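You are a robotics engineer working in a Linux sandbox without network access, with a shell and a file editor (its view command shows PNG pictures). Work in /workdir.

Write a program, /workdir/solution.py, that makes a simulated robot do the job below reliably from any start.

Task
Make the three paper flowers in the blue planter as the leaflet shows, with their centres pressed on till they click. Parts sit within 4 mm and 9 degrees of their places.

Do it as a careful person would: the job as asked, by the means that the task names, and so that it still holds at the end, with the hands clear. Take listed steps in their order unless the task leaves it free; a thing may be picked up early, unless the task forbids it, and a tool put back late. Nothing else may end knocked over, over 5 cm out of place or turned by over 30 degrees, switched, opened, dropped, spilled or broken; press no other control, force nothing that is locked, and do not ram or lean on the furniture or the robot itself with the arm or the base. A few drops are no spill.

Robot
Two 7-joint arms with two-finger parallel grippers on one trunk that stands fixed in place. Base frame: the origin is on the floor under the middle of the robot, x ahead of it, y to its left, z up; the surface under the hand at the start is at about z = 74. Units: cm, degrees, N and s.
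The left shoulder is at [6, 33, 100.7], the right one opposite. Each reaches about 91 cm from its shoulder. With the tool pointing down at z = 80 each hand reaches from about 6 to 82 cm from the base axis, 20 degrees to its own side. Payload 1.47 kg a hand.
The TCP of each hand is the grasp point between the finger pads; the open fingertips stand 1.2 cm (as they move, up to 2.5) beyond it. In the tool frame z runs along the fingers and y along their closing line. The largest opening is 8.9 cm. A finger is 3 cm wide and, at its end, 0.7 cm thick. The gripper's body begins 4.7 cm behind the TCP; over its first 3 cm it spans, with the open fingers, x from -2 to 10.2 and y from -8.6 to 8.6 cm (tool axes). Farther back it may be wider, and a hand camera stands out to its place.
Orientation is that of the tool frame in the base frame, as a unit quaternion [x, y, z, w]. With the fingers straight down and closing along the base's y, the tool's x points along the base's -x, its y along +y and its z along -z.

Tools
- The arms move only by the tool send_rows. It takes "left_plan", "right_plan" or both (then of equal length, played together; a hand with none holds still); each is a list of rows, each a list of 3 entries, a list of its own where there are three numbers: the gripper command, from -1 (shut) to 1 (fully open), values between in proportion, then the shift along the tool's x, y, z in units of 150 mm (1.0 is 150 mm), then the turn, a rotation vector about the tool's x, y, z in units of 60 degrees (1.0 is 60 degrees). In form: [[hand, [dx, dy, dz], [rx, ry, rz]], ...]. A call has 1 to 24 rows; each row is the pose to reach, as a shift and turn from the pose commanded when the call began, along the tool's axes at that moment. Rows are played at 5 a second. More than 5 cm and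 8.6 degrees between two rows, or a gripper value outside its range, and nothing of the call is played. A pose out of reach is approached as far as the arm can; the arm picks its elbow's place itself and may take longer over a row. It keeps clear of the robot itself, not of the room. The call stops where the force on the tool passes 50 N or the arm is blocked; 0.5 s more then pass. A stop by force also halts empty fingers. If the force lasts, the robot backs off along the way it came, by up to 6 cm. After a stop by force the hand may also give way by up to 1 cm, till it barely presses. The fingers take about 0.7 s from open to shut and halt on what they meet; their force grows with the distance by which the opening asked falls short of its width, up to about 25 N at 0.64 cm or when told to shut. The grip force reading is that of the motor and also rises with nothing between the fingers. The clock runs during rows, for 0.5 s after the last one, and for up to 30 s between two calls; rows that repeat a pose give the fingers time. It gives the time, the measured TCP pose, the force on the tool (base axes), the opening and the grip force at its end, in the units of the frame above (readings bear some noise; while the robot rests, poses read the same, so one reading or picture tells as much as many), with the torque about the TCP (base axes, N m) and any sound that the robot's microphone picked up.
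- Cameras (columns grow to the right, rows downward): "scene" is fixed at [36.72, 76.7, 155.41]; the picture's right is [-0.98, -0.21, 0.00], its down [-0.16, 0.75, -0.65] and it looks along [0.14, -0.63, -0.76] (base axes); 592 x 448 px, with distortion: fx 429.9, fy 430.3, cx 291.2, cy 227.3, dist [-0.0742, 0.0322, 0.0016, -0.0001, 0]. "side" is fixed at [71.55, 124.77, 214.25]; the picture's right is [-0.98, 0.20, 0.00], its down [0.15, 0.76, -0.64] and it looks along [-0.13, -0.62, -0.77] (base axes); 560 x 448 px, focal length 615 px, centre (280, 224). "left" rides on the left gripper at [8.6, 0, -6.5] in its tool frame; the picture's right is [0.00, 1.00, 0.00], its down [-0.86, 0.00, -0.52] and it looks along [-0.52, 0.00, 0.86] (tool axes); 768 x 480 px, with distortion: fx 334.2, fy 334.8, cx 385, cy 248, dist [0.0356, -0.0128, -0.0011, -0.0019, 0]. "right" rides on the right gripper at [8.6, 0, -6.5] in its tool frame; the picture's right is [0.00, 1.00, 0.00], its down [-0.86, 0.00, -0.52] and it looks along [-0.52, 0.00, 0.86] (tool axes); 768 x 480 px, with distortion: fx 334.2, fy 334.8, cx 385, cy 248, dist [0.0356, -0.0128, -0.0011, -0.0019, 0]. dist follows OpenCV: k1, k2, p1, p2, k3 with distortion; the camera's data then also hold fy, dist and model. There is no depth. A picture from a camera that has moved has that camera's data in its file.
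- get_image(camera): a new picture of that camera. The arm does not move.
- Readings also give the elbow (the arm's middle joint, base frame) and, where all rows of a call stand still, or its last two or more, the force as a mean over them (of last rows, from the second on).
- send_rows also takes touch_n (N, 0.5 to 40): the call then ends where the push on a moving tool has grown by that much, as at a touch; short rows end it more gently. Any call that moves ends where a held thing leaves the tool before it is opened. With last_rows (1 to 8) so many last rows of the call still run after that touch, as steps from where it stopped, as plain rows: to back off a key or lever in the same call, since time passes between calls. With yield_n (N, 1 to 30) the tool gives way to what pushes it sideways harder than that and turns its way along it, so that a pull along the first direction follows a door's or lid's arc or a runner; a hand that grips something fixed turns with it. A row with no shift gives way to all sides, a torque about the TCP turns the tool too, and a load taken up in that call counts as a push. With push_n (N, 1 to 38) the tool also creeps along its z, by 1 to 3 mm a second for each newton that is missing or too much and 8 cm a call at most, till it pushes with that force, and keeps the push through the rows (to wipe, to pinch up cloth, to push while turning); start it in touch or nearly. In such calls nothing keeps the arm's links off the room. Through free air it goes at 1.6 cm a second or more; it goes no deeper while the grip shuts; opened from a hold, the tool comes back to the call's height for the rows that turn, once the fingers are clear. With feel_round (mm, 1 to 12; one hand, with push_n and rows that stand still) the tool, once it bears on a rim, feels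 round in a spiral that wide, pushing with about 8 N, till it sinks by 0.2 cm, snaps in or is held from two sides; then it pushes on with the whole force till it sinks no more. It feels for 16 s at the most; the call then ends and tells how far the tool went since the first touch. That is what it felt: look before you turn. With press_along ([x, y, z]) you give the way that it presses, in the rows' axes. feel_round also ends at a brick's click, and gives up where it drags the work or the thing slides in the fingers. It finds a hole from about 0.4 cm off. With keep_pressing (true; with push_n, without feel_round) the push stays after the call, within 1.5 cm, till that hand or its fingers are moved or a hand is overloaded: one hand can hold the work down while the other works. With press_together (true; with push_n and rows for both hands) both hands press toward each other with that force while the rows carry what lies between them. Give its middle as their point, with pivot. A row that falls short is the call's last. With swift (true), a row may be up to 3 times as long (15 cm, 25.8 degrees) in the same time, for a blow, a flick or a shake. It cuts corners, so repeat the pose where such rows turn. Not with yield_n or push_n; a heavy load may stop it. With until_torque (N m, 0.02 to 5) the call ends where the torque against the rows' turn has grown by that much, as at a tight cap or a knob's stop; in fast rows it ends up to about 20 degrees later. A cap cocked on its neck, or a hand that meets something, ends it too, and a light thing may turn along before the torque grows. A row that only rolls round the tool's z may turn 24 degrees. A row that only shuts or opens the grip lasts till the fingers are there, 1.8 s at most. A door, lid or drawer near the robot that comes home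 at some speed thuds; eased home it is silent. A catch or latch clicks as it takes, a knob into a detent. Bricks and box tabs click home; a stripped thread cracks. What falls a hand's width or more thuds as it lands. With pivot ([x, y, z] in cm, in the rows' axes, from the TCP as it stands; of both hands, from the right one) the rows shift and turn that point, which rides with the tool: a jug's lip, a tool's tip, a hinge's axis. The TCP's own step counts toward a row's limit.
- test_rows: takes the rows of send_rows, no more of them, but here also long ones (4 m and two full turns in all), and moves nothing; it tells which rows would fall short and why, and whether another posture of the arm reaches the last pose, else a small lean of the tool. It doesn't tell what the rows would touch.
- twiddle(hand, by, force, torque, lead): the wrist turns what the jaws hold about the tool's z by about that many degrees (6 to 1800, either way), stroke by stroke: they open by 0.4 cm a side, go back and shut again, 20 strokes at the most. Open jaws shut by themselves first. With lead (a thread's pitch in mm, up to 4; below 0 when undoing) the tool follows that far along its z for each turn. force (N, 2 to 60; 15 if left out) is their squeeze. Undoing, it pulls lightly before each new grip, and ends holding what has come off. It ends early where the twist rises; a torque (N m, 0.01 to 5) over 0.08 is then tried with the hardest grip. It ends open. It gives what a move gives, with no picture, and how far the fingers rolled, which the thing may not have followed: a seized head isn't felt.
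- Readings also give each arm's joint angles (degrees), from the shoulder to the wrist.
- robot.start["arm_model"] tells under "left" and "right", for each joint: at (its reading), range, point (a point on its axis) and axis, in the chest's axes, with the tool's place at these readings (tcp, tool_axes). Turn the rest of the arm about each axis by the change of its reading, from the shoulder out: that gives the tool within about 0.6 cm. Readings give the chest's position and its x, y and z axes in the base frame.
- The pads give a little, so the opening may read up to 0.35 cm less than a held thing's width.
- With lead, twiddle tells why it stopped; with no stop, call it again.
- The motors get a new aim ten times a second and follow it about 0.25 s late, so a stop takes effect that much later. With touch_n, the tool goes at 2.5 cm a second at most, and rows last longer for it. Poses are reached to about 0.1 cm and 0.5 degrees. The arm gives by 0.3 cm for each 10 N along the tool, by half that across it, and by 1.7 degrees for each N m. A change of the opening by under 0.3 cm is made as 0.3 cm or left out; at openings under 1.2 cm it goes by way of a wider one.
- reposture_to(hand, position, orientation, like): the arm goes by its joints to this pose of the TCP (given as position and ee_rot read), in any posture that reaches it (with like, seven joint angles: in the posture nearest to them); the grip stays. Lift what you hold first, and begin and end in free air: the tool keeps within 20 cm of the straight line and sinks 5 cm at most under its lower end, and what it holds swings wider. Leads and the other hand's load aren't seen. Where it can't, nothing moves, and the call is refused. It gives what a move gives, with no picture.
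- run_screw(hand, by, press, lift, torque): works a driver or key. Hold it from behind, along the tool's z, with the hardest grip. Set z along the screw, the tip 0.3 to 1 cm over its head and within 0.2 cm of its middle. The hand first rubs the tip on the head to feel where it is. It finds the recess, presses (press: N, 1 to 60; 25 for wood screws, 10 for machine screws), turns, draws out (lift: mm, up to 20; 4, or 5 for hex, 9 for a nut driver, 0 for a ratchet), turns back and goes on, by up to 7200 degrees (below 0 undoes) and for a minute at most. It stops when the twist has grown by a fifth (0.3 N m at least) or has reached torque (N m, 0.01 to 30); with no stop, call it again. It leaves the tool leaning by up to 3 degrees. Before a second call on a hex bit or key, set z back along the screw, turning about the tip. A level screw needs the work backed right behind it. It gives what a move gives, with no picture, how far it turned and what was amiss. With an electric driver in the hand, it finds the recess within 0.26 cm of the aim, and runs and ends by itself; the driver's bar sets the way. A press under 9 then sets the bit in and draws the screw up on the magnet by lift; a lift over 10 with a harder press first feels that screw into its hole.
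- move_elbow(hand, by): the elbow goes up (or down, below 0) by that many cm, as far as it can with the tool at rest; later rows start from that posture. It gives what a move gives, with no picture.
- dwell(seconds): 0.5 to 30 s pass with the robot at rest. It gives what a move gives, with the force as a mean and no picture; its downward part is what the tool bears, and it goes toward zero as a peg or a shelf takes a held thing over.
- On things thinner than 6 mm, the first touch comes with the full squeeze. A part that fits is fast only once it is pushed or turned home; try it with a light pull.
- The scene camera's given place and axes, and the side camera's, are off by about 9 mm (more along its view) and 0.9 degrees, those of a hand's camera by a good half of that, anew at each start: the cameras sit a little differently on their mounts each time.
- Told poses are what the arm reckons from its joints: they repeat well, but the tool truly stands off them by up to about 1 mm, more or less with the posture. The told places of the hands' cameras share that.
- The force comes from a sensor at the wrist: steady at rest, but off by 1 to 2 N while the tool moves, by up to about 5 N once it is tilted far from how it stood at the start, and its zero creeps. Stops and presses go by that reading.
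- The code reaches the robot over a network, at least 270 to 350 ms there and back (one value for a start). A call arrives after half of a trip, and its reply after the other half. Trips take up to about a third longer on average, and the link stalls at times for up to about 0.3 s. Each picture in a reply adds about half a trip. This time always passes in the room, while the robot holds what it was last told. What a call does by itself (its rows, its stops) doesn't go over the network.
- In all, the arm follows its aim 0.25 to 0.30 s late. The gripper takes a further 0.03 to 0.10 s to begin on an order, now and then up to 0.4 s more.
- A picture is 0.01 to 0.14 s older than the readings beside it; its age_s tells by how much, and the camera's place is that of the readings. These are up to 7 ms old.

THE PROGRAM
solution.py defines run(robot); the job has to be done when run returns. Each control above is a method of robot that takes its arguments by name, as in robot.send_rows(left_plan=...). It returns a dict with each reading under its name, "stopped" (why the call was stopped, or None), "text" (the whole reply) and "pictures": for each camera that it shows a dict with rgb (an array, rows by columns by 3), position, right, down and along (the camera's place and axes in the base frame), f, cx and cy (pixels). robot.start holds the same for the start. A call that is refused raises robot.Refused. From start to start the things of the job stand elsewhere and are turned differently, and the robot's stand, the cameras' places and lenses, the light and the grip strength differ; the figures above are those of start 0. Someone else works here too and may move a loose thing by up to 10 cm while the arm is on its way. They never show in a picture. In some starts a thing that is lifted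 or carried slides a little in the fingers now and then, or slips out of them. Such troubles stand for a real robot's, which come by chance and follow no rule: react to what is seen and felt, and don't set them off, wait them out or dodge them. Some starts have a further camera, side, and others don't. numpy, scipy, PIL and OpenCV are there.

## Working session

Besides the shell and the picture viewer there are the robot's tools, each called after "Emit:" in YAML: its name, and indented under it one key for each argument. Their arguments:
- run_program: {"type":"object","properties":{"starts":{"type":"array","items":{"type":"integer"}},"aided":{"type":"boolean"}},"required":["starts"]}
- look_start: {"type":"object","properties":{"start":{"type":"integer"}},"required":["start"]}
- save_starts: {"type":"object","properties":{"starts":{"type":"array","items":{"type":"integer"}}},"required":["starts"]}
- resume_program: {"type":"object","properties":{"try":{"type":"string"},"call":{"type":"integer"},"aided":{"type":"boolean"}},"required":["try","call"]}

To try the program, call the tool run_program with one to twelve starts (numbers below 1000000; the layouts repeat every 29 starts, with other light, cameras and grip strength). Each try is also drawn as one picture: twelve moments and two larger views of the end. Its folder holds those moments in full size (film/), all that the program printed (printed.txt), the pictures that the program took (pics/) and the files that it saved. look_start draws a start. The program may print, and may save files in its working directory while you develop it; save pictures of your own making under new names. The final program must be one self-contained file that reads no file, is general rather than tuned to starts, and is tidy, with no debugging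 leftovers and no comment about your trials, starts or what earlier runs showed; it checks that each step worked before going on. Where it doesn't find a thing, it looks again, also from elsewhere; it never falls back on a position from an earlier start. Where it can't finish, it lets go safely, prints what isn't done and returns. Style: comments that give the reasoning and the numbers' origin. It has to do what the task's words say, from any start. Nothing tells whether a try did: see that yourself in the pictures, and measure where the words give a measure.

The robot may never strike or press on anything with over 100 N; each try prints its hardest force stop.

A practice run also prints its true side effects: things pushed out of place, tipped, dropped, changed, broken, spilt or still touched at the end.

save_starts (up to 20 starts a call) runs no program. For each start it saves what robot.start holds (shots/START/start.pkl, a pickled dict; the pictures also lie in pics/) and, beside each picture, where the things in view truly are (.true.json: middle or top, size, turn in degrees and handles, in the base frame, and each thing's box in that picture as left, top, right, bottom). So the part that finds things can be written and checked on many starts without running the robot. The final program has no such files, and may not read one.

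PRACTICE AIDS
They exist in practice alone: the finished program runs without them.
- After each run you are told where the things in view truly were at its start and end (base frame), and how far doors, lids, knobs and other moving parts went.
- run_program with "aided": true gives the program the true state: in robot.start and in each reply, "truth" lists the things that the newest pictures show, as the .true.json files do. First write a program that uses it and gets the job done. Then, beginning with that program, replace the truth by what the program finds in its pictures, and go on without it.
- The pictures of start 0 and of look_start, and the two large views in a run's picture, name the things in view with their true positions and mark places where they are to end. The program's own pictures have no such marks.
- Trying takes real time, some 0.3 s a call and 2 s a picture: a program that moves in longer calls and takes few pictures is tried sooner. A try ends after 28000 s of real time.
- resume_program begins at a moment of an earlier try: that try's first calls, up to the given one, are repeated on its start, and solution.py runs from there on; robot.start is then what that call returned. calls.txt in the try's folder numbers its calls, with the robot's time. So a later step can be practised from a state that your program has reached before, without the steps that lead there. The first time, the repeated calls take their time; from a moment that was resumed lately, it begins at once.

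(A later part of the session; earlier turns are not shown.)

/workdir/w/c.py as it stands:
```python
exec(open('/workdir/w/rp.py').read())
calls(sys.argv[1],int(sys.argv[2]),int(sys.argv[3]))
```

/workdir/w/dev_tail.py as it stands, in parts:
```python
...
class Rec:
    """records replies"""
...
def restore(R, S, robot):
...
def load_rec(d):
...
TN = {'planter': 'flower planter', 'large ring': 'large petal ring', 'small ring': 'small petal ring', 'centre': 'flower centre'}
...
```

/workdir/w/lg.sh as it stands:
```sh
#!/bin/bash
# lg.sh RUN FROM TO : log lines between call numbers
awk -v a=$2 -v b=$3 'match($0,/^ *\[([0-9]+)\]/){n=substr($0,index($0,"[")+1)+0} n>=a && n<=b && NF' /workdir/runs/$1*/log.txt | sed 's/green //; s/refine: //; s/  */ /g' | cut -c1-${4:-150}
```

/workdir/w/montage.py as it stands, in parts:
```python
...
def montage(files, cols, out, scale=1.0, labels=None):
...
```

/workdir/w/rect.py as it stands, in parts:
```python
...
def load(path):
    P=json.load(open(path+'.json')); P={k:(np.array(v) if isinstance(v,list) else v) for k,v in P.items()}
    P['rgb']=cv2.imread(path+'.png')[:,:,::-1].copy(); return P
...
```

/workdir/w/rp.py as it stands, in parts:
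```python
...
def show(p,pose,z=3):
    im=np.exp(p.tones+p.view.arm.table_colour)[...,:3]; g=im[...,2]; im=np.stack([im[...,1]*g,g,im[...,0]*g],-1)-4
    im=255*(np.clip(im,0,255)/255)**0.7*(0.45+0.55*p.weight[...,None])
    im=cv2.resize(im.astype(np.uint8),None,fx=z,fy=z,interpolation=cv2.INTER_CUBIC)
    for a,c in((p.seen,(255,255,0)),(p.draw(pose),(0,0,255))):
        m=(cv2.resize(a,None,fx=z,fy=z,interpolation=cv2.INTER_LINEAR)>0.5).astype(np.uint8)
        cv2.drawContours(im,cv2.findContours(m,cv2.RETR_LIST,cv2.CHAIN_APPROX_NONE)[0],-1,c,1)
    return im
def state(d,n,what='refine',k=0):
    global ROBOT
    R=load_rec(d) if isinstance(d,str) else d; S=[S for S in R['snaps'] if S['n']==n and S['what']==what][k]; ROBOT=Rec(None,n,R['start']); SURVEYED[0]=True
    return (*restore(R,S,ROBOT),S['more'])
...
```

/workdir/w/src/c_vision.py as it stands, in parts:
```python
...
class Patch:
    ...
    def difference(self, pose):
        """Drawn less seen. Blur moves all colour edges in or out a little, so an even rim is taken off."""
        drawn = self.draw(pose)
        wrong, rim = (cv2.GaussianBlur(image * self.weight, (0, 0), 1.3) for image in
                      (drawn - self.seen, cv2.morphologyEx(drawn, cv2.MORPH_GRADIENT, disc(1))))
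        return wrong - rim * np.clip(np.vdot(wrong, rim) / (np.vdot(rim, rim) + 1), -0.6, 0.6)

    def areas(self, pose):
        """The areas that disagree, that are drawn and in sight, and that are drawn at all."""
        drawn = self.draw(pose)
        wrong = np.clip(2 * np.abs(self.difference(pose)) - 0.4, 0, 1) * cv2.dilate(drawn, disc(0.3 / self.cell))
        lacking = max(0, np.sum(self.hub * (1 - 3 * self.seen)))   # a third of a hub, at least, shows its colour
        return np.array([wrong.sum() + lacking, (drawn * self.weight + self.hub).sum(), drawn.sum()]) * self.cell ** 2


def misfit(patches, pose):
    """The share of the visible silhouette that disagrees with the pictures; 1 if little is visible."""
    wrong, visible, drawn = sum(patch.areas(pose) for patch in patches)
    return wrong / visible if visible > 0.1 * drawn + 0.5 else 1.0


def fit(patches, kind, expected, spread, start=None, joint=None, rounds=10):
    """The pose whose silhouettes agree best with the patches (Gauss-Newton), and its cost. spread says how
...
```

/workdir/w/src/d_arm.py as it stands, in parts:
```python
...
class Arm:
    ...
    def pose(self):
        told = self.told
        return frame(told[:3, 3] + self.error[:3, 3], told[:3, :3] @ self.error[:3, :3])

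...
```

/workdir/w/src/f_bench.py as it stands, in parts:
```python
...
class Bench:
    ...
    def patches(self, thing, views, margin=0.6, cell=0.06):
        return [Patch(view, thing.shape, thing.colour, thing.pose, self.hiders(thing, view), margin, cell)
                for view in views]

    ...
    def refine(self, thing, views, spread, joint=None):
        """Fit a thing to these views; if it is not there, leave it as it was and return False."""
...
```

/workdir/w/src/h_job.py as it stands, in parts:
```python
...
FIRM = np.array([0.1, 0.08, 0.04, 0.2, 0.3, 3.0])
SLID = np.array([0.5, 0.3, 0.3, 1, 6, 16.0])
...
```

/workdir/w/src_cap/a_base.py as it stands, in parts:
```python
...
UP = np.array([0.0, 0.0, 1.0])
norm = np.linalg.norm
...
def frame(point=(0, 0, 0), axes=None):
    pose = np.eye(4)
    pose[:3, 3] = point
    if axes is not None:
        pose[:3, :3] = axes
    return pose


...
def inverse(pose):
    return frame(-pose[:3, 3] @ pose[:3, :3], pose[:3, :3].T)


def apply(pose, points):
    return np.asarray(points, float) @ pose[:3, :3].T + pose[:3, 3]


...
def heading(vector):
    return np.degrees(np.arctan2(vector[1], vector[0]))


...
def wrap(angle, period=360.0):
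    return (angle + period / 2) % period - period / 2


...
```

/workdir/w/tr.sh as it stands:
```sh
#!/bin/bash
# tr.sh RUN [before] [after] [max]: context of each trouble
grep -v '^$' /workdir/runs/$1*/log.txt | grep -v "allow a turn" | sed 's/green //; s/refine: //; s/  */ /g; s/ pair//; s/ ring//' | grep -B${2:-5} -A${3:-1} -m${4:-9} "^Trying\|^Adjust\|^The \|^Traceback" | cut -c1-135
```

```bash
cd /workdir/w; python c.py 064_start97 592 596;  python c.py 064_start97 620 632; cat montage.py | head -30
```

```text
592 get_image 652_left.png
593 send_rows left 1 {} [42.58, 11.28, 97.14] J [29, -24, 2, 149, -3, 30, 8] F [0.5, -0.2, 0.4] gap 1.56  
594 send_rows left 13 {'touch_n': 3.0} [42.56, 11.28, 97.05] J [29, -24, 2, 150, -3, 30, 8] F [0.5, 0.0, 0.5] gap 0.0 stopped in row 2 ( 
595 send_rows left 7 {} [44.97, 17.36, 101.76] J [31, -34, -11, 154, -1, 25, -10] F [0.6, -0.1, 0.2] gap 0.0  
596 get_image 656_left.png
620 send_rows left 2 {} [32.0, 35.14, 101.98] J [0, -44, -3, 145, -2, 79, -2] F [0.5, 0.2, 0.6] gap 2.2  
621 reposture_to left 0 {'like': [29.2, -36.9, 1.3, 151.2, -29.8, 40.0, 54.1]} [42.28, 17.71, 102.71] J [28, -37, 2, 152, -29, 40, 54] F [0.6, 0.1, 0.5] gap 2.2  
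622 get_image 683_left.png
623 send_rows left 11 {} [39.82, 4.39, 99.46] J [27, -21, 22, 141, -32, 41, 75] F [0.4, 0.0, 0.9] gap 2.2  
624 get_image 685_left.png
625 reposture_to left 0 {'like': [20.8, 18.6, 0.3, 83.0, 14.0, 107.2, 26.7]} [45.17, 11.36, 103.09] J [20, 18, 1, 83, 14, 107, 27] F [0.0, 0.4, 0.9] gap 2.2  
626 send_rows left 3 {} [45.04, 11.31, 100.01] J [20, 18, 1, 88, 14, 102, 26] F [-0.4, 0.2, 0.6] gap 2.2  
627 get_image 688_left.png
628 send_rows left 1 {} [45.17, 11.34, 99.63] J [20, 19, 1, 88, 14, 102, 26] F [-0.2, 0.1, 0.6] gap 2.2  
629 send_rows left 11 {'touch_n': 3.0} [45.26, 11.28, 96.32] J [20, 20, 1, 92, 13, 97, 25] F [-0.2, 0.2, 1.0] gap 2.2 stopped in row 11  
630 send_rows left 4 {} [45.05, 11.35, 100.04] J [20, 18, 1, 88, 14, 102, 26] F [-0.3, 0.3, 0.4] gap 2.2  
631 reposture_to left 0 {'like': [27.8, -30.7, -1.0, 151.2, 17.0, 26.3, -27.0]} [43.71, 12.65, 101.56] J [28, -31, -1, 151, 16, 26, -27] F [0.0, -0.1, 0.5] gap 2.2  
632 get_image 693_left.png
import cv2, numpy as np, sys
def montage(files, cols, out, scale=1.0, labels=None):
    ims=[cv2.imread(f) if isinstance(f,str) else f for f in files]
    ims=[cv2.resize(i,None,fx=scale,fy=scale,interpolation=cv2.INTER_AREA if scale<1 else cv2.INTER_CUBIC) for i in ims]
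    h=max(i.shape[0] for i in ims); w=max(i.shape[1] for i in ims)
    rows=(len(ims)+cols-1)//cols
    M=np.zeros((rows*h,cols*w,3),np.uint8)
    for k,i in enumerate(ims):
        r,c=divmod(k,cols); M[r*h:r*h+i.shape[0],c*w:c*w+i.shape[1]]=i
        if labels: cv2.putText(M,str(labels[k]),(c*w+4,r*h+18),0,0.6,(0,255,0),2)
    cv2.imwrite(out,M)
```

```bash
cd /workdir/w; python -c "
from montage import *
import glob
P='../runs/064_start97/pics/'
fs=[P+'683_left.png',P+'685_left.png',P+'688_left.png',P+'693_left.png']
fs=[f for f in fs if glob.glob(f)]
montage(fs,2,'m0.png',0.8)
"
```

```text
(no output)
```

View /workdir/w/m0.png

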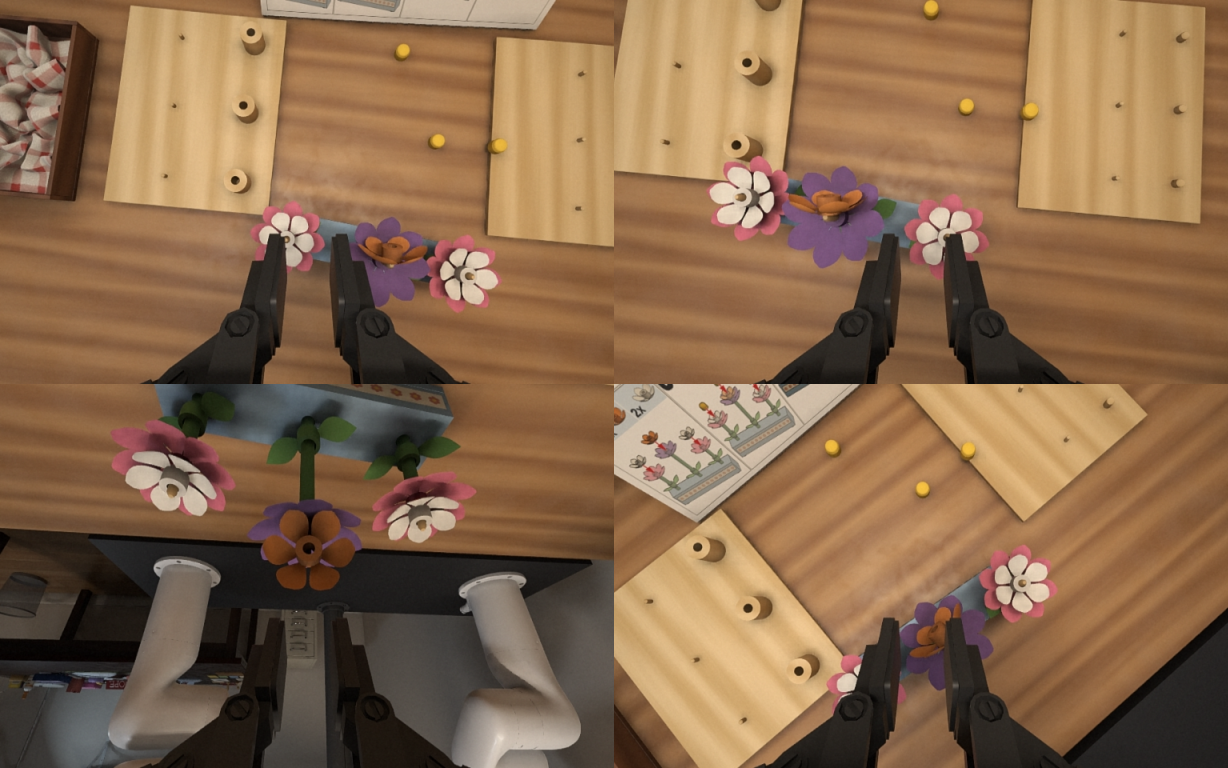

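```bash
cd /workdir/w; cat rp.py | head -40; cat td.sh to.sh t_drop.py t_over.py | head -120; ls ../runs | wc -l; du -sh ../runs; df -h /workdir | tail -1
```

```text
# offline replay: python rp.py RUN [upto] ; leaves JOB, ROBOT
import sys; sys.path.insert(0,"/workdir/w")
exec(''.join(open(f).read() for f in sorted(__import__('glob').glob('/workdir/w/src/*.py')))+open('/workdir/w/dev_tail.py').read())
from montage import montage
def show(p,pose,z=3):
    im=np.exp(p.tones+p.view.arm.table_colour)[...,:3]; g=im[...,2]; im=np.stack([im[...,1]*g,g,im[...,0]*g],-1)-4
    im=255*(np.clip(im,0,255)/255)**0.7*(0.45+0.55*p.weight[...,None])
    im=cv2.resize(im.astype(np.uint8),None,fx=z,fy=z,interpolation=cv2.INTER_CUBIC)
    for a,c in((p.seen,(255,255,0)),(p.draw(pose),(0,0,255))):
        m=(cv2.resize(a,None,fx=z,fy=z,interpolation=cv2.INTER_LINEAR)>0.5).astype(np.uint8)
        cv2.drawContours(im,cv2.findContours(m,cv2.RETR_LIST,cv2.CHAIN_APPROX_NONE)[0],-1,c,1)
    return im
def state(d,n,what='refine',k=0):
    global ROBOT
    R=load_rec(d) if isinstance(d,str) else d; S=[S for S in R['snaps'] if S['n']==n and S['what']==what][k]; ROBOT=Rec(None,n,R['start']); SURVEYED[0]=True
    return (*restore(R,S,ROBOT),S['more'])
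def calls(d,a,b):
    R=load_rec(d)
    for i,(n,kw,r) in [(i,x) for i,x in enumerate(R['log'],1+R.get('n0',0)) if a<=i<=b]:
        h=kw.get('hand') or kw.get('camera') or ('left' if 'left_plan' in kw else 'right')
        o={k:(np.round(v,1).tolist() if not isinstance(v,str) else v) for k,v in kw.items() if not k.endswith('_plan') and k!='hand'}
        if isinstance(r,str): print(i,n,h,o,'REFUSED',r[:300])
        elif n=='get_image': print(i,n,os.path.basename(r['pictures'][h]['file']))
        else: print(i,n,h,len(kw.get(h+'_plan',[])),{k:v for k,v in o.items() if k not in('position','orientation')},r[h+'_position'],'J',np.round(r[h+'_joint angles']).astype(int).tolist(),'F',r[h+'_force'],'gap',r[h+'_finger_gap'],(r['stopped'] or '')[:18],r.get('heard',''))
def room_pic(job,f):
    im=np.full((400,800,3),255,np.uint8); P=lambda p:(int(400-p[1]*5),int(400-(p[0]-25)*5))
    for p in job.room[np.argsort(job.room[:,2])]:
        h=min(1,(p[2]-74)/30); cv2.circle(im,P(p),4,(int(255*(1-h)),180-int(180*h),int(255*h)),-1)
    for t in job.things:
        for p in t.cloud: cv2.circle(im,P(p),1,(0,120,0),-1)
    cv2.imwrite(f,im); return im
def fits(run,ns,f='a.png',z=3,redo=True):
    R=load_rec(run); ims=[]
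    for n in ns:
        job,t,v,m=state(R,n)
        if redo: job.refine(t,v,m['spread'],m['joint'])
        ims+=[show(p,t.pose,z) for p in job.patches(t,v)]
    H=max(i.shape[0] for i in ims); W=max(i.shape[1] for i in ims); c=min(4,len(ims)); ims+= [ims[0]*0]*(-len(ims)%c)
    ims=[np.pad(i,((0,H-i.shape[0]),(0,W-i.shape[1]),(0,0))) for i in ims]
    cv2.imwrite(f,np.vstack([np.hstack(ims[i:i+c]) for i in range(0,len(ims),c)]))
#!/bin/bash
# td.sh RUN N "x,y,z,yaw,pitch"
cd /workdir/w; ./mk.sh $1 $2; echo "DROP = ($3); MORE = ${4:-0}" >> ../solution.py; cat t_drop.py >> ../solution.py
#!/bin/bash
# to.sh RUN N FIRST [MORE]
cd /workdir/w; ./mk.sh $1 $2; echo "FIRST = $3; MORE = ${4:-0}" >> ../solution.py; cat t_over.py >> ../solution.py

_mf0 = Job.make_flowers
def _mf(self):
    arm = [a for a in self.arms if a.load][0]; t = arm.load; n = sum(u.flower is not None for u in self.things)
    x, y, z, yaw, pitch = DROP
    for turn in (0, 30, -30, 60, -60, 90, -90, 120, -120, 150, -150, 180):
        axes = leaning(yaw + turn, pitch); goal = frame(np.array([x, y, z]) - axes @ apply(arm.hold, t.kind.middle), axes)
        if Route(arm, self.cloud(arm)).roomy(goal, 1.0) and self.reach(arm, goal): break
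    print('DROPPING', t, t.middle, t.tilt)
    arm.grip(4); arm.send([arm.pose] * 6); self.rise(arm, 8); arm.grip(0); self.dropped(arm)
    tasks = self.tasks
    def some():
        if sum(u.flower is not None for u in self.things) > n + MORE: raise Done()
        return tasks()
    self.tasks = some
    _mf0(self)
Job.make_flowers = _mf
Job.stand_back = lambda self: None

_mount0 = Job.mount; DROPS = [(-8.8, 2.5, 4), (4.0, 1.0, 5), (7.5, -1.5, 3), (0, -2.5, 3)][FIRST:]
def _mount(self, arm, along, known):
    if not DROPS: return _mount0(self, arm, along, known)
    a, s, h = DROPS.pop(0); t = arm.load
    top = max(u.top for u in self.things if u.flower is not None and abs(u.flower - a) < 5)
    p = apply(self.planter.pose, (a, s, 0)); p[2] = top + h
    for yaw in range(0, 360, 20):
        axes = leaning(yaw + 120, lean(arm.hold)); goal = frame(p - axes @ apply(arm.hold, t.kind.middle), axes)
        if Route(arm, self.cloud(arm)).roomy(goal, 1.0) and self.reach(arm, goal): break
    print('DROPPING', t, t.middle)
    arm.grip(4); arm.send([arm.pose] * 10); self.rise(arm, 6); arm.grip(0); self.dropped(arm)
    print('LANDED', [(u['centre'], u['tilt']) for u in arm.call('get_image', camera='scene')['truth'] if u['name'] == TN.get(t.kind.name, t.kind.name)])
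    raise Trouble('test drop')
Job.mount = _mount
_mf0 = Job.make_flowers
def _mf(self):
    arm = [a for a in self.arms if a.load][0]; n = sum(u.flower is not None for u in self.things)
    try: self.mount(arm, 0, None)
    except Trouble: pass
    tasks = self.tasks
    def some():
        if sum(u.flower is not None for u in self.things) > n + MORE: raise Done()
        return tasks()
    self.tasks = some
    _mf0(self)
Job.make_flowers = _mf
Job.stand_back = lambda self: None
145
12G	../runs
/dev/vda        252G   14G   68G  17% /
```

```bash
cd /workdir/w; cat > slips.py <<'E'
import glob,pickle,os,numpy as np
for f in sorted(glob.glob('/workdir/runs/*/rec.pkl')):
    try: R=pickle.load(open(f,'rb'))
    except Exception as e: continue
    if not isinstance(R,dict) or 'log' not in R: continue
    log=R['log']; d=f.split('/')[3]
    for i,(n,kw,r) in enumerate(log):
        if isinstance(r,dict) and r.get('stopped') and 'left the tool' in str(r['stopped']):
            side='left' if 'left hand' in r['stopped'] else 'right'
            p=np.array(r[side+'_position'])
            # the thing last seen nearest the tool
            prev=None
            for m in range(i,-1,-1):
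                q=log[m][2]
                if log[m][0]=='get_image' and q.get('truth'):
                    pp=np.array(q[side+'_position'])
                    c=min(q['truth'],key=lambda u:np.linalg.norm(np.array(u['centre'])-pp)); prev=c; break
            if prev is None: continue
            odd={}
            for q in [l[2] for l in log[i+1:i+45] if l[0]=='get_image']:
                for u in q.get('truth') or []:
                    if u['name']==prev['name'] and u['tilt']>9: odd.setdefault(u['name'],(np.round(u['centre']).tolist(),u['tilt']))
            print(d,i,prev['name'],'z%.0f'%p[2],n[:4],list(odd.values()))
E
python slips.py
```

```text
Traceback (most recent call last):
  File "/workdir/w/slips.py", line 16, in <module>
    pp=np.array(q[side+'_position'])
                ~^^^^^^^^^^^^^^^^^^
KeyError: 'right_position'
```

```bash
cd /workdir/w; sed -i "s/if log\[m\]\[0\]=='get_image' and q.get('truth'):/if log[m][0]=='get_image' and q.get('truth'):/; s/pp=np.array(q\[side+'_position'\])/pp=np.array(next(l[2][side+'_position'] for l in log[m::-1] if isinstance(l[2],dict) and side+'_position' in l[2]))/" slips.py; python slips.py
```

```text
024_start2 742 small petal ring z99 repo []
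024_start2 784 small petal ring z98 send []
027_start2 235 flower centre z79 send []
028_start4 672 flower centre z89 send []
029_start11 479 small petal ring z105 repo []
029_start11 654 flower centre z101 send [([77.0, -21.0, 75.0], 180)]
029_start4 761 flower centre z81 repo [([37.0, 1.0, 75.0], 180)]
029_start7 505 large petal ring z90 repo []
031_start14 510 small petal ring z86 repo []
031_start15 475 small petal ring z89 repo [([70.0, -17.0, 75.0], 32)]
031_start16 309 leaf pair z99 send []
032_start19 340 large petal ring z92 repo [([58.0, 32.0, 76.0], 29)]
032_start27 314 leaf pair z92 send []
032_start27 384 leaf pair z86 repo []
032_start27 461 large petal ring z93 repo [([49.0, 18.0, 75.0], 23)]
041_start17 19 large petal ring z77 send []
042_start17 16 tall stem z77 send []
042_start17 36 tall stem z76 send []
042_start17 58 tall stem z77 send []
042_start17 120 tall stem z76 send []
042_start17 165 tall stem z76 send []
043_start17 16 large petal ring z76 send [([40.0, -2.0, 75.0], 180)]
043_start17 39 large petal ring z76 send [([40.0, -2.0, 75.0], 180)]
044_start17 18 large petal ring z78 send [([40.0, -2.0, 75.0], 180)]
044_start17 40 large petal ring z77 send [([40.0, -2.0, 75.0], 180)]
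044_start17 41 large petal ring z77 send [([40.0, -2.0, 75.0], 180)]
044_start17 68 large petal ring z77 send [([40.0, -2.0, 75.0], 180)]
045_start17 14 large petal ring z77 send [([40.0, -2.0, 75.0], 180)]
045_start17 35 large petal ring z77 send [([40.0, -2.0, 75.0], 180)]
046_start17 12 large petal ring z77 send [([40.0, -2.0, 75.0], 180)]
046_start17 43 large petal ring z78 send [([40.0, -2.0, 75.0], 180)]
046_start17 103 large petal ring z78 send [([40.0, -2.0, 75.0], 180)]
046_start17 164 large petal ring z78 send []
046_start17 194 large petal ring z78 send []
048_start17 32 large petal ring z79 send [([40.0, -2.0, 75.0], 180)]
048_start17 65 large petal ring z79 send [([40.0, -2.0, 75.0], 180)]
049_start65 87 short stem z91 repo [([57.0, 25.0, 80.0], 35)]
049_start69 205 leaf pair z80 send []
059_start73 207 leaf pair z84 send [([50.0, -40.0, 75.0], 12)]
060_start80 390 large petal ring z90 repo [([61.0, 13.0, 75.0], 25)]
060_start80 655 flower centre z90 send [([30.0, -20.0, 75.0], 85)]
060_start83 524 small petal ring z93 repo []
060_start83 692 flower centre z80 send []
060_start84 512 small petal ring z104 repo []
062_start88 586 small petal ring z98 repo [([56.0, 1.0, 88.0], 43)]
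062_start88 587 small petal ring z98 repo [([56.0, 1.0, 88.0], 43)]
062_start88 695 small petal ring z92 send []
062_start88 900 flower centre z80 send [([69.0, -5.0, 75.0], 180)]
062_start90 79 flower centre z80 send [([35.0, -3.0, 75.0], 180)]
062_start91 592 flower centre z79 send [([61.0, -10.0, 75.0], 180)]
063_start88 329 large petal ring z103 repo []
064_start105 620 flower centre z89 repo []
064_start97 593 small petal ring z97 send [([43.0, 11.0, 92.0], 76)]
064_start99 77 flower centre z84 send [([67.0, -18.0, 75.0], 180)]
```

```bash
cd /workdir/w; ./tr.sh 064_start100 9 4 2; echo; cat score.py | grep -n "F" | head; python - <<'E'
import pickle,numpy as np
R=pickle.load(open('/workdir/runs/064_start105/rec.pkl','rb'))
for i,(n,kw,r) in enumerate(R['log'],1):
    for s in('left','right'):
        if s+'_force' in r and np.linalg.norm(r[s+'_force'])>8 and not kw.get('push_n'): print(i,n,s,r[s+'_force'],r[s+'_position'],r[s+'_finger_gap'])
E
```

```text
[495] 2v white small [62.72 -4.79 86.9 ] y105 t0 mf 0.02 | err [-0.08 0.01 0.05] yaw -0 tilt 0
[495] inspect: white small errors [ 0.05 0.07 -0.2 ] clock 1013.9 cpu 86
[495] choose: orange small [ 50. -27.] cost 11.9 right (345, -8) False
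[500] 2v orange small [ 49.87 -27.27 74.49] y39 t28 mf 0.03 | err [-0.13 0.03 -0.03] yaw 0 tilt 27
[500] choose: orange small [ 50. -27.] cost 12.1 right (345, -8) False
[502] 1v orange small [ 49.93 -27.29 74.47] y39 t27 mf 0.06 | err [-0.07 0.01 -0.05] yaw -0 tilt 27
[506] take: gap 1.59 above plan -0.00 F [ 0.5 -0.4 -0.3]
[508] 1v FAILED orange small [ 49.84 -27.34 77.42] y37 t27 mf 0.37 | err [-0.04 0.04 -0.1 ] yaw -4 tilt 28
[508] 1v FAILED orange small [ 49.84 -27.34 77.42] y37 t27 mf 0.34 | err [-0.04 0.04 -0.1 ] yaw -4 tilt 28
Trying again: the orange small is not seen in the fingers.
[518] 2v orange small [38.04 0.02 74.07] y-38 t1 mf 0.03 | err [-0.07 0. 0.12] yaw 0 tilt 0
[518] lay_down: done
[518] choose: orange small [38. 0.] cost 1.9 right (255, -25) True
[523] 2v purple large [60.44 3.7 89.73] y-30 t0 mf 0.01 | err [-0.16 -0. 0.08] yaw -0 tilt 0

20:    F=max([np.linalg.norm(r.get(h+'_force',[0])) for n,kw,r in R['log'] for h in('left','right') if 'push_n' not in kw],default=0)
21:    print(d[14:],'DONE' if 'Done:' in log else 'fail',s,'| calls',len(R['log']),'F %.0f'%F,'retry',log.count('Trying'),'slip',log.count('slipped'),'leant',log.count('leant'),'adj',log.count('Adjusting'),'pecks',log.count('slide:'),'lay',log.count('lay_down'))
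160 send_rows right [-0.1, 0.9, 17.4] [58.02, 1.59, 90.9] 1.12
161 send_rows right [-0.6, 1.4, 27.2] [57.72, 1.51, 90.2] 1.09
163 send_rows right [-1.5, 1.3, 28.5] [57.74, 1.42, 90.16] 1.09
```

```bash
cd /workdir/w; ./lg.sh 064_start105 145 180; python c.py 064_start105 154 170
```

```text
[149] 2v short stem [65.43 13.54 74.8 ] y2 t0 mf 0.00 | err [-0.05 0.03 -0. ] yaw 0 tilt 0
[149] choose: short stem [65. 14.] cost 3.5 right (225, -30) True
[151] 1v short stem [65.46 13.53 74.8 ] y2 t0 mf 0.00 | err [-0.04 0.01 -0. ] yaw 0 tilt 0
[155] take: gap 1.09 above plan -0.01 F [-0.1 0.3 -0.1]
[157] 1v short stem [65.76 14.08 80.64] y2 t1 mf 0.02 | err [0.31 0.52 2.54] yaw 0 tilt 0
[157] check_hold: waist [ 0.57 -0.12 0.98] lean -31.0 roll 0.0 gap 1.09
[159] 1v short stem [57.97 2.17 83.21] y10 t1 mf 0.02 | err [0.22 0.65 2.51] yaw 0 tilt 0
[159] check_hold: waist [ 0.56 -0.14 0.98] lean -31.4 roll 0.1 gap 1.09
[162] 1v short stem [58.12 2.33 80.41] y7 t0 mf 0.05 | err [0.09 0.42 1.71] yaw 0 tilt 1
[162] check_hold: waist [ 0.38 -0.16 0.87] lean -32.0 roll 0.5 gap 1.09
[164] slide: gone -0.82/3.50 F [0.3 0.3 0. ]
[167] slide: gone -0.75/3.50 F [0.4 0.1 0.3]
[170] slide: gone -0.75/3.50 F [ 0.3 0.1 -0.2]
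[173] slide: gone -0.73/3.50 F [0.5 0. 0.2]
[176] slide: gone -0.74/3.50 F [ 0.3 0.2 -0.2]
[179] slide: gone -0.71/3.50 F [0.6 0.3 0.4]
154 send_rows right 13 {'touch_n': 2.0} [65.17, 13.3, 84.68] J [33, 46, 6, 83, 1, 21, -10] F [0.1, 0.2, -0.2] gap 2.87  
155 send_rows right 2 {} [65.19, 13.3, 84.62] J [33, 46, 6, 83, 1, 21, -10] F [-0.1, 0.3, -0.1] gap 1.09  
156 send_rows right 10 {} [65.19, 13.29, 90.5] J [33, 41, 6, 82, 1, 28, -9] F [0.3, 0.0, -0.2] gap 1.09  
157 get_image 190_right.png
158 send_rows right 12 {} [57.51, 1.36, 93.02] J [13, 16, 20, 116, 15, 21, -34] F [0.1, 0.1, 0.1] gap 1.09  
159 get_image 192_right.png
160 send_rows right 8 {} [58.02, 1.59, 90.9] J [12, 19, 22, 118, 17, 14, -37] F [-0.1, 0.9, 17.4] gap 1.12  
161 send_rows right 4 {} [57.72, 1.51, 90.2] J [12, 19, 22, 118, 16, 14, -37] F [-0.6, 1.4, 27.2] gap 1.09  
162 get_image 195_right.png
163 send_rows right 1 {} [57.74, 1.42, 90.16] J [9, 20, 24, 117, 18, 16, -41] F [-1.5, 1.3, 28.5] gap 1.09  
164 send_rows right 22 {'touch_n': 3.0} [57.72, 1.28, 89.32] J [10, 20, 24, 117, 18, 16, -41] F [0.3, 0.3, 0.0] gap 1.09 stopped in row 5 ( 
165 send_rows right 3 {} [57.68, 1.27, 89.64] J [9, 20, 24, 117, 18, 17, -41] F [0.0, 0.3, -0.3] gap 1.09  
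166 send_rows right 1 {} [57.8, 1.4, 89.68] J [9, 20, 24, 118, 18, 15, -42] F [0.2, 0.2, -0.3] gap 1.09  
167 send_rows right 17 {'touch_n': 3.0} [57.83, 1.44, 89.24] J [9, 21, 24, 118, 18, 14, -42] F [0.4, 0.1, 0.3] gap 1.09 stopped in row 8 ( 
168 send_rows right 3 {} [57.79, 1.42, 89.62] J [9, 20, 24, 118, 18, 15, -42] F [0.5, 0.2, -0.1] gap 1.09  
169 send_rows right 1 {} [57.83, 1.36, 89.63] J [9, 20, 25, 118, 18, 15, -42] F [0.2, 0.1, -0.3] gap 1.09  
170 send_rows right 17 {'touch_n': 3.0} [57.8, 1.33, 89.24] J [9, 21, 25, 118, 18, 15, -43] F [0.3, 0.1, -0.2] gap 1.09 stopped in row 8 ( 
```

```bash
cd /workdir/w; cat > t_s.py <<'E'
exec(open('/workdir/w/rp.py').read())
R=load_rec('064_start105'); ims=[]
for n in (157,159):
    job,t,v,m=state(R,n)
    base=t.pose.copy(); print(n)
    for slid in (0,1,2,2.5,3,4):
        t.pose=base@frame(-UP*slid)
        ok=job.refine(t,v,SLID if slid else FIRM,m['joint']); P=job.patches(t,v)
        print(slid,ok,round(t.misfit,3),(inverse(base)@t.pose)[:3,3],P[0].areas(t.pose), round(float(np.sum(P[0].difference(t.pose)**2)*P[0].cell**2),3))
        if slid in (0,2.5): ims.append(show(P[0],t.pose,2))
montage(ims,4,'m0.png')
E
python t_s.py; ./lg.sh 064_start105 180 215 | head -24
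```

```text
157
[157] refine: 1v green short stem  [65.76 14.08 80.64] y2 t1 mf 0.02 | err [0.31 0.52 2.54] yaw 0 tilt 0
0 True 0.016 [ 0.35  0.5  -0.05] [0.03 1.88 4.24] 0.02
[157] refine: 1v green short stem  [65.64 13.83 79.58] y2 t1 mf 0.01 | err [0.17 0.29 1.48] yaw 0 tilt 0
1 True 0.005 [ 0.22  0.25 -1.11] [0.01 2.06 4.19] 0.008
[157] refine: 1v green short stem  [65.56 13.63 78.47] y5 t1 mf 0.00 | err [0.01 0.05 0.37] yaw 0 tilt 0
2 True 0.0 [ 0.14  0.06 -2.22] [0.   2.34 4.28] 0.005
[157] refine: 1v green short stem  [65.53 13.6  78.08] y2 t1 mf 0.00 | err [-0.06 -0.01 -0.02] yaw 0 tilt 0
2.5 True 0.0 [ 0.1   0.03 -2.61] [0.   2.46 4.32] 0.003
[157] refine: 1v green short stem  [65.5  13.56 77.68] y3 t1 mf 0.00 | err [-0.12 -0.09 -0.43] yaw 0 tilt 0
3 True 0.0 [ 0.07 -0.02 -3.01] [0.   2.52 4.38] 0.004
[157] refine: 1v green short stem  [65.47 13.44 76.82] y3 t2 mf 0.00 | err [-0.24 -0.27 -1.28] yaw 0 tilt 0
4 True 0.002 [ 0.03 -0.14 -3.87] [0.   2.86 4.53] 0.01
159
[159] refine: 1v green short stem  [57.97  2.17 83.21] y10 t1 mf 0.02 | err [0.22 0.65 2.51] yaw 0 tilt 0
0 True 0.019 [ 0.27  0.47 -0.05] [0.04 1.83 4.19] 0.023
[159] refine: 1v green short stem  [57.81  1.8  82.1 ] y2 t2 mf 0.00 | err [0.11 0.36 1.4 ] yaw 0 tilt 0
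1 True 0.0 [ 0.05  0.13 -1.16] [0.   1.9  3.95] 0.004
[159] refine: 1v green short stem  [57.8   1.7  81.13] y11 t1 mf 0.00 | err [0.01 0.16 0.43] yaw 0 tilt 0
2 True 0.0 [ 0.02  0.03 -2.13] [0.   2.22 4.12] 0.001
[159] refine: 1v green short stem  [57.78  1.63 80.76] y10 t0 mf 0.00 | err [-0.03  0.08  0.06] yaw 0 tilt 0
2.5 True 0.0 [-0.02 -0.03 -2.5 ] [0.   2.31 4.11] 0.001
[159] refine: 1v green short stem  [57.76  1.57 80.35] y8 t0 mf 0.00 | err [-0.08 -0.01 -0.35] yaw 0 tilt 0
3 True 0.0 [-0.04 -0.09 -2.9 ] [0.   2.37 4.18] 0.002
[159] refine: 1v green short stem  [57.69  1.37 79.24] y12 t1 mf 0.00 | err [-0.21 -0.26 -1.46] yaw 0 tilt 0
4 True 0.002 [-0.15 -0.27 -4.01] [0.01 2.66 4.29] 0.009
[183] slide: gone 1.54/3.50 F [ 0.4 0.7 -0.7]
[189] 2v short stem [58.13 2.27 75.24] y11 t0 mf 0.00 | err [-0.04 -0.03 0.04] yaw 0 tilt 0
[189] 2v short stem [58.13 2.27 75.28] y-4 t0 mf 0.00 | err [-0.05 -0.03 0.08] yaw 0 tilt 0
[189] inspect: short stem errors [0.04 0.03 0. ] clock 390.4 cpu 39
[189] choose: tall stem [76. 14.] cost 3.4 left (150, -30) True
[194] find_way_in: entry [58.01 -6.56 78.7 ] less hole [-0.05 -0.02] axis [0. 0. 1.]
[201] 2v tall stem [76.04 13.56 74.85] y1 t0 mf 0.01 | err [-0.1 0.05 0.05] yaw 0 tilt 0
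[201] choose: tall stem [76. 14.] cost 3.4 left (150, -30) True
[203] 1v tall stem [76.04 13.53 74.85] y2 t0 mf 0.00 | err [-0.06 0.03 0.05] yaw 0 tilt 0
[207] take: gap 1.09 above plan 0.10 F [ 0.1 -0.3 0.9]
[209] 1v tall stem [76.15 13.57 80.59] y1 t0 mf 0.00 | err [-0.1 -0.01 -0.01] yaw 0 tilt 0
[209] check_hold: waist [0.03 0.03 0.73] lean -29.4 roll -0.1 gap 1.09
[211] 1v tall stem [58.14 -6.4 83.18] y-8 t0 mf 0.00 | err [-0.18 0.08 -0.02] yaw 0 tilt 0
[211] check_hold: waist [0.02 0.02 0.72] lean -29.7 roll -0.0 gap 1.09
[213] 1v tall stem [57.89 -6.61 79.52] y-12 t0 mf 0.00 | err [-0.11 0.06 0.02] yaw 0 tilt 0
[213] check_hold: waist [0.02 0.01 0.73] lean -29.7 roll 0.1 gap 1.09
```

View /workdir/w/m0.png

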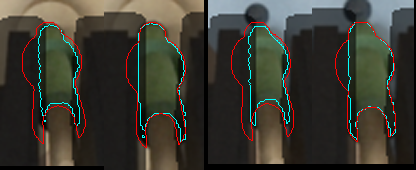

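```bash
cd /workdir/w; cat > t_s2.py <<'E'
exec(open('/workdir/w/rp.py').read())
import io,contextlib
out=[]
for d in sorted(glob.glob('/workdir/runs/0[56]*/rec.pkl')):
    d=d.split('/')[3]
    if int(d[:3])<57: continue
    R=load_rec(d)
    for S in R['snaps']:
        if S['what']!='refine' or len(S['views'])!=1 or not isinstance(S['thing'],int): continue
        if 'stem' not in S['things'][S['thing']]['kind'] or not np.array_equal(S['more']['spread'],FIRM): continue
        ROBOT=Rec(None,S['n'],R['start']); job,t,v=restore(R,S,ROBOT); base=t.pose.copy(); joint=S['more']['joint']
        T=[u for u in R['log'][S['n']-R['n0']-1][2].get('truth') or [] if u['name']==t.kind.name]
        if not T: continue
        u=min(T,key=lambda u:norm(t.middle-u['centre'])); true=-(inverse(base)@np.r_[u['centre'],1])[2]+t.kind.height/2
        row=[]
        for slid,spread in [(0,FIRM)]+[(s,SLID) for s in range(5)]:
            t.pose=before_=base@frame(-UP*slid)
            for margin, cell in ((1.5, 0.12), (0.6, 0.06)):
                P=job.patches(t,v,margin,cell); t.pose,c=fit(P,t.kind,before_,spread,t.pose,joint)
            row.append((c,misfit(P,t.pose),-(inverse(base)@t.pose)[2,3]))
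        out.append((d,S['n'],t.kind.name,true,row))
    for r in R['log']:
        for p in (r[2].get('pictures') or {}).values(): p.pop('rgb',None)
pickle.dump(out,open('stems.pkl','wb'))
E
time timeout 570 python t_s2.py
```

```text
real	1m20.886s
user	1m18.521s
sys	0m1.901s
```

```bash
cd /workdir/w; python - <<'E'
import pickle,numpy as np
out=pickle.load(open('stems.pkl','rb')); print(len(out))
ok=[]
for d,n,k,true,row in out:
    f=row[0]; b=min(row[1:])
    if abs(true)>0.35: print('SLID',d,n,k,'true %.2f firm c %.0f mf %.3f | best c %.0f mf %.3f slid %.2f'%(true,f[0],f[1],*b))
    else: ok.append((f[0],f[1],b[0],b[1],b[2]-true,f[0]/b[0]))
ok=np.array(ok); np.set_printoptions(precision=3,suppress=True)
print('firm c, firm mf, best c, best mf, slid err, ratio'); print(np.percentile(ok,[0,5,50,90,95,99,100],axis=0))
print(ok[np.argsort(-ok[:,5])[:10]])
E
```

```text
351
SLID 064_start105 157 short stem true 2.59 firm c 78 mf 0.016 | best c 4 mf 0.000 slid 3.01
SLID 064_start105 159 short stem true 2.56 firm c 85 mf 0.019 | best c 1 mf 0.000 slid 2.13
SLID 064_start105 162 short stem true 1.74 firm c 110 mf 0.050 | best c 3 mf 0.000 slid 1.09
firm c, firm mf, best c, best mf, slid err, ratio
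[[ 0.406  0.     0.17   0.    -0.206  0.583]
 [ 1.028  0.     0.652  0.    -0.131  0.902]
 [ 3.666  0.     2.318  0.     0.009  1.485]
 [16.023  0.003 10.297  0.001  0.866  2.533]
 [21.561  0.007 13.654  0.002  0.964  2.942]
 [31.146  0.016 21.909  0.009  1.175  4.33 ]
 [44.512  0.021 34.161  0.013  1.953  6.139]]
[[ 2.378  0.     0.387  0.     0.024  6.139]
 [ 0.927  0.     0.17   0.    -0.064  5.469]
 [ 4.655  0.     0.981  0.    -0.039  4.745]
 [ 3.688  0.     0.847  0.     0.008  4.352]
 [ 4.413  0.     1.025  0.    -0.048  4.305]
 [ 2.039  0.     0.48   0.     0.023  4.251]
 [ 2.244  0.     0.602  0.    -0.082  3.729]
 [ 1.785  0.     0.506  0.     0.084  3.53 ]
 [ 3.52   0.     1.013  0.    -0.011  3.476]
 [ 2.309  0.     0.671  0.     0.059  3.44 ]]
```

```bash
cd /workdir/w; cat > t_s3.py <<'E'
exec(open('/workdir/w/rp.py').read())
out=[]
for d in sorted(glob.glob('/workdir/runs/0[56]*/rec.pkl')):
    d=d.split('/')[3]
    if int(d[:3])<57: continue
    R=load_rec(d)
    for S in R['snaps']:
        if S['what']!='refine' or len(S['views'])!=1 or not isinstance(S['thing'],int): continue
        k=S['things'][S['thing']]['kind']
        if 'stem' in k or k=='centre' or not np.array_equal(S['more']['spread'],FIRM): continue
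        ROBOT=Rec(None,S['n'],R['start']); job,t,v=restore(R,S,ROBOT); base=t.pose.copy(); joint=S['more']['joint']
        T=[u for u in R['log'][S['n']-R['n0']-1][2].get('truth') or [] if u['name']==TN.get(k,k)]
        if not T: continue
        u=min(T,key=lambda u:norm(t.middle-u['centre']))
        row=[]
        for spread in (FIRM,SLID):
            t.pose=base
            for margin, cell in ((1.5, 0.12), (0.6, 0.06)):
                P=job.patches(t,v,margin,cell); t.pose,c=fit(P,t.kind,base,spread,t.pose,joint)
            e=apply(t.pose,UP*u['size'][2]/2)-u['centre']
            row.append((c,misfit(P,t.pose),norm(e[:2]),e[2],t.tilt-u['tilt'],wrap(heading(t.pose[:,0])-u['yaw'],360/t.kind.folds)))
        out.append((d,S['n'],k,row))
    for r in R['log']:
        for p in (r[2].get('pictures') or {}).values(): p.pop('rgb',None)
pickle.dump(out,open('rings.pkl','wb'))
E
time timeout 570 python t_s3.py; python - <<'E'
import pickle,numpy as np
out=pickle.load(open('/workdir/w/rings.pkl','rb')); print(len(out))
np.set_printoptions(precision=2,suppress=True,linewidth=170)
for d,n,k,(f,s) in out:
    old=f[1]>0.05 and s[1]<min(f[1],1 if f[1]>0.3 else f[1])-0.05; new=2*s[0]+25<f[0]; bad=abs(f[4])>4 or f[2]>0.35 or abs(f[5])>3.5
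    if old or new or bad: print(d,n,k,'old' if old else '   ','new' if new else '   ',np.array(f),np.array(s))
E
```

```text
1110
059_start71 611 small ring         [278.53   0.11   0.19   0.06   0.58  -4.05] [230.59   0.09   0.19   0.1    0.92  -3.44]
059_start74 487 small ring         [52.76  0.01  0.21 -0.06 -5.77 -0.17] [39.34  0.01  0.25 -0.17 -3.97 -0.36]
059_start74 490 small ring         [182.26   0.01   0.29  -0.03  -4.89   0.48] [168.9    0.     0.3   -0.1   -3.88   0.58]
059_start74 492 small ring         [208.63   0.01   0.24  -0.07  -5.85   0.32] [197.05   0.     0.25  -0.09  -4.62   0.49]
060_start79 455 small ring         [75.32  0.02  0.16 -0.06 -0.88  3.57] [67.77  0.02  0.18 -0.11  0.36  2.96]
062_start88 518 large ring     new [599.88   0.07   0.08  -0.01  -0.72   0.38] [277.24   0.03   0.12   0.12   0.17   0.15]
062_start88 628 small ring         [98.67  0.02  0.09  0.06  1.15 15.82] [89.44  0.02  0.05  0.02  0.4  16.03]
062_start90 491 small ring         [240.27   0.05   0.05   0.03  -0.66   4.34] [191.88   0.05   0.08   0.32   0.11   4.89]
062_start92 420 large ring     new [439.94   0.05   0.16   0.01   0.79   0.2 ] [196.43   0.02   0.15   0.01   0.52  -0.12]
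062_start93 338 large ring     new [257.03   0.03   0.13   0.04  -1.94   3.46] [91.87  0.    0.11 -0.22 -2.12  2.35]
064_start100 508 small ring         [975.04   0.37   0.07  -0.17  -1.3   -3.66] [972.98   0.34   0.14   0.    -0.28  -4.8 ]
064_start100 537 small ring         [177.66   0.06   0.08   0.01   0.6    3.68] [148.08   0.05   0.19  -0.18   7.25   4.52]
064_start101 418 large ring     new [426.92   0.05   0.23  -0.06  -0.71   0.08] [119.96   0.02   0.21   0.05  -0.15   0.04]
064_start96 387 large ring     new [744.67   0.08   0.17   0.09  -0.48   0.31] [320.58   0.03   0.17   0.13   1.52   0.28]
064_start96 389 large ring     new [675.38   0.07   0.13   0.08   0.29   0.33] [270.05   0.03   0.14   0.15   2.     0.3 ]
064_start98 178 leaf pair     new [123.03   0.03   0.24  -0.15  11.64  -0.46] [16.88  0.    0.13 -0.01 -0.24  2.09]
real	1m37.254s
user	2m59.808s
sys	0m2.115s
```

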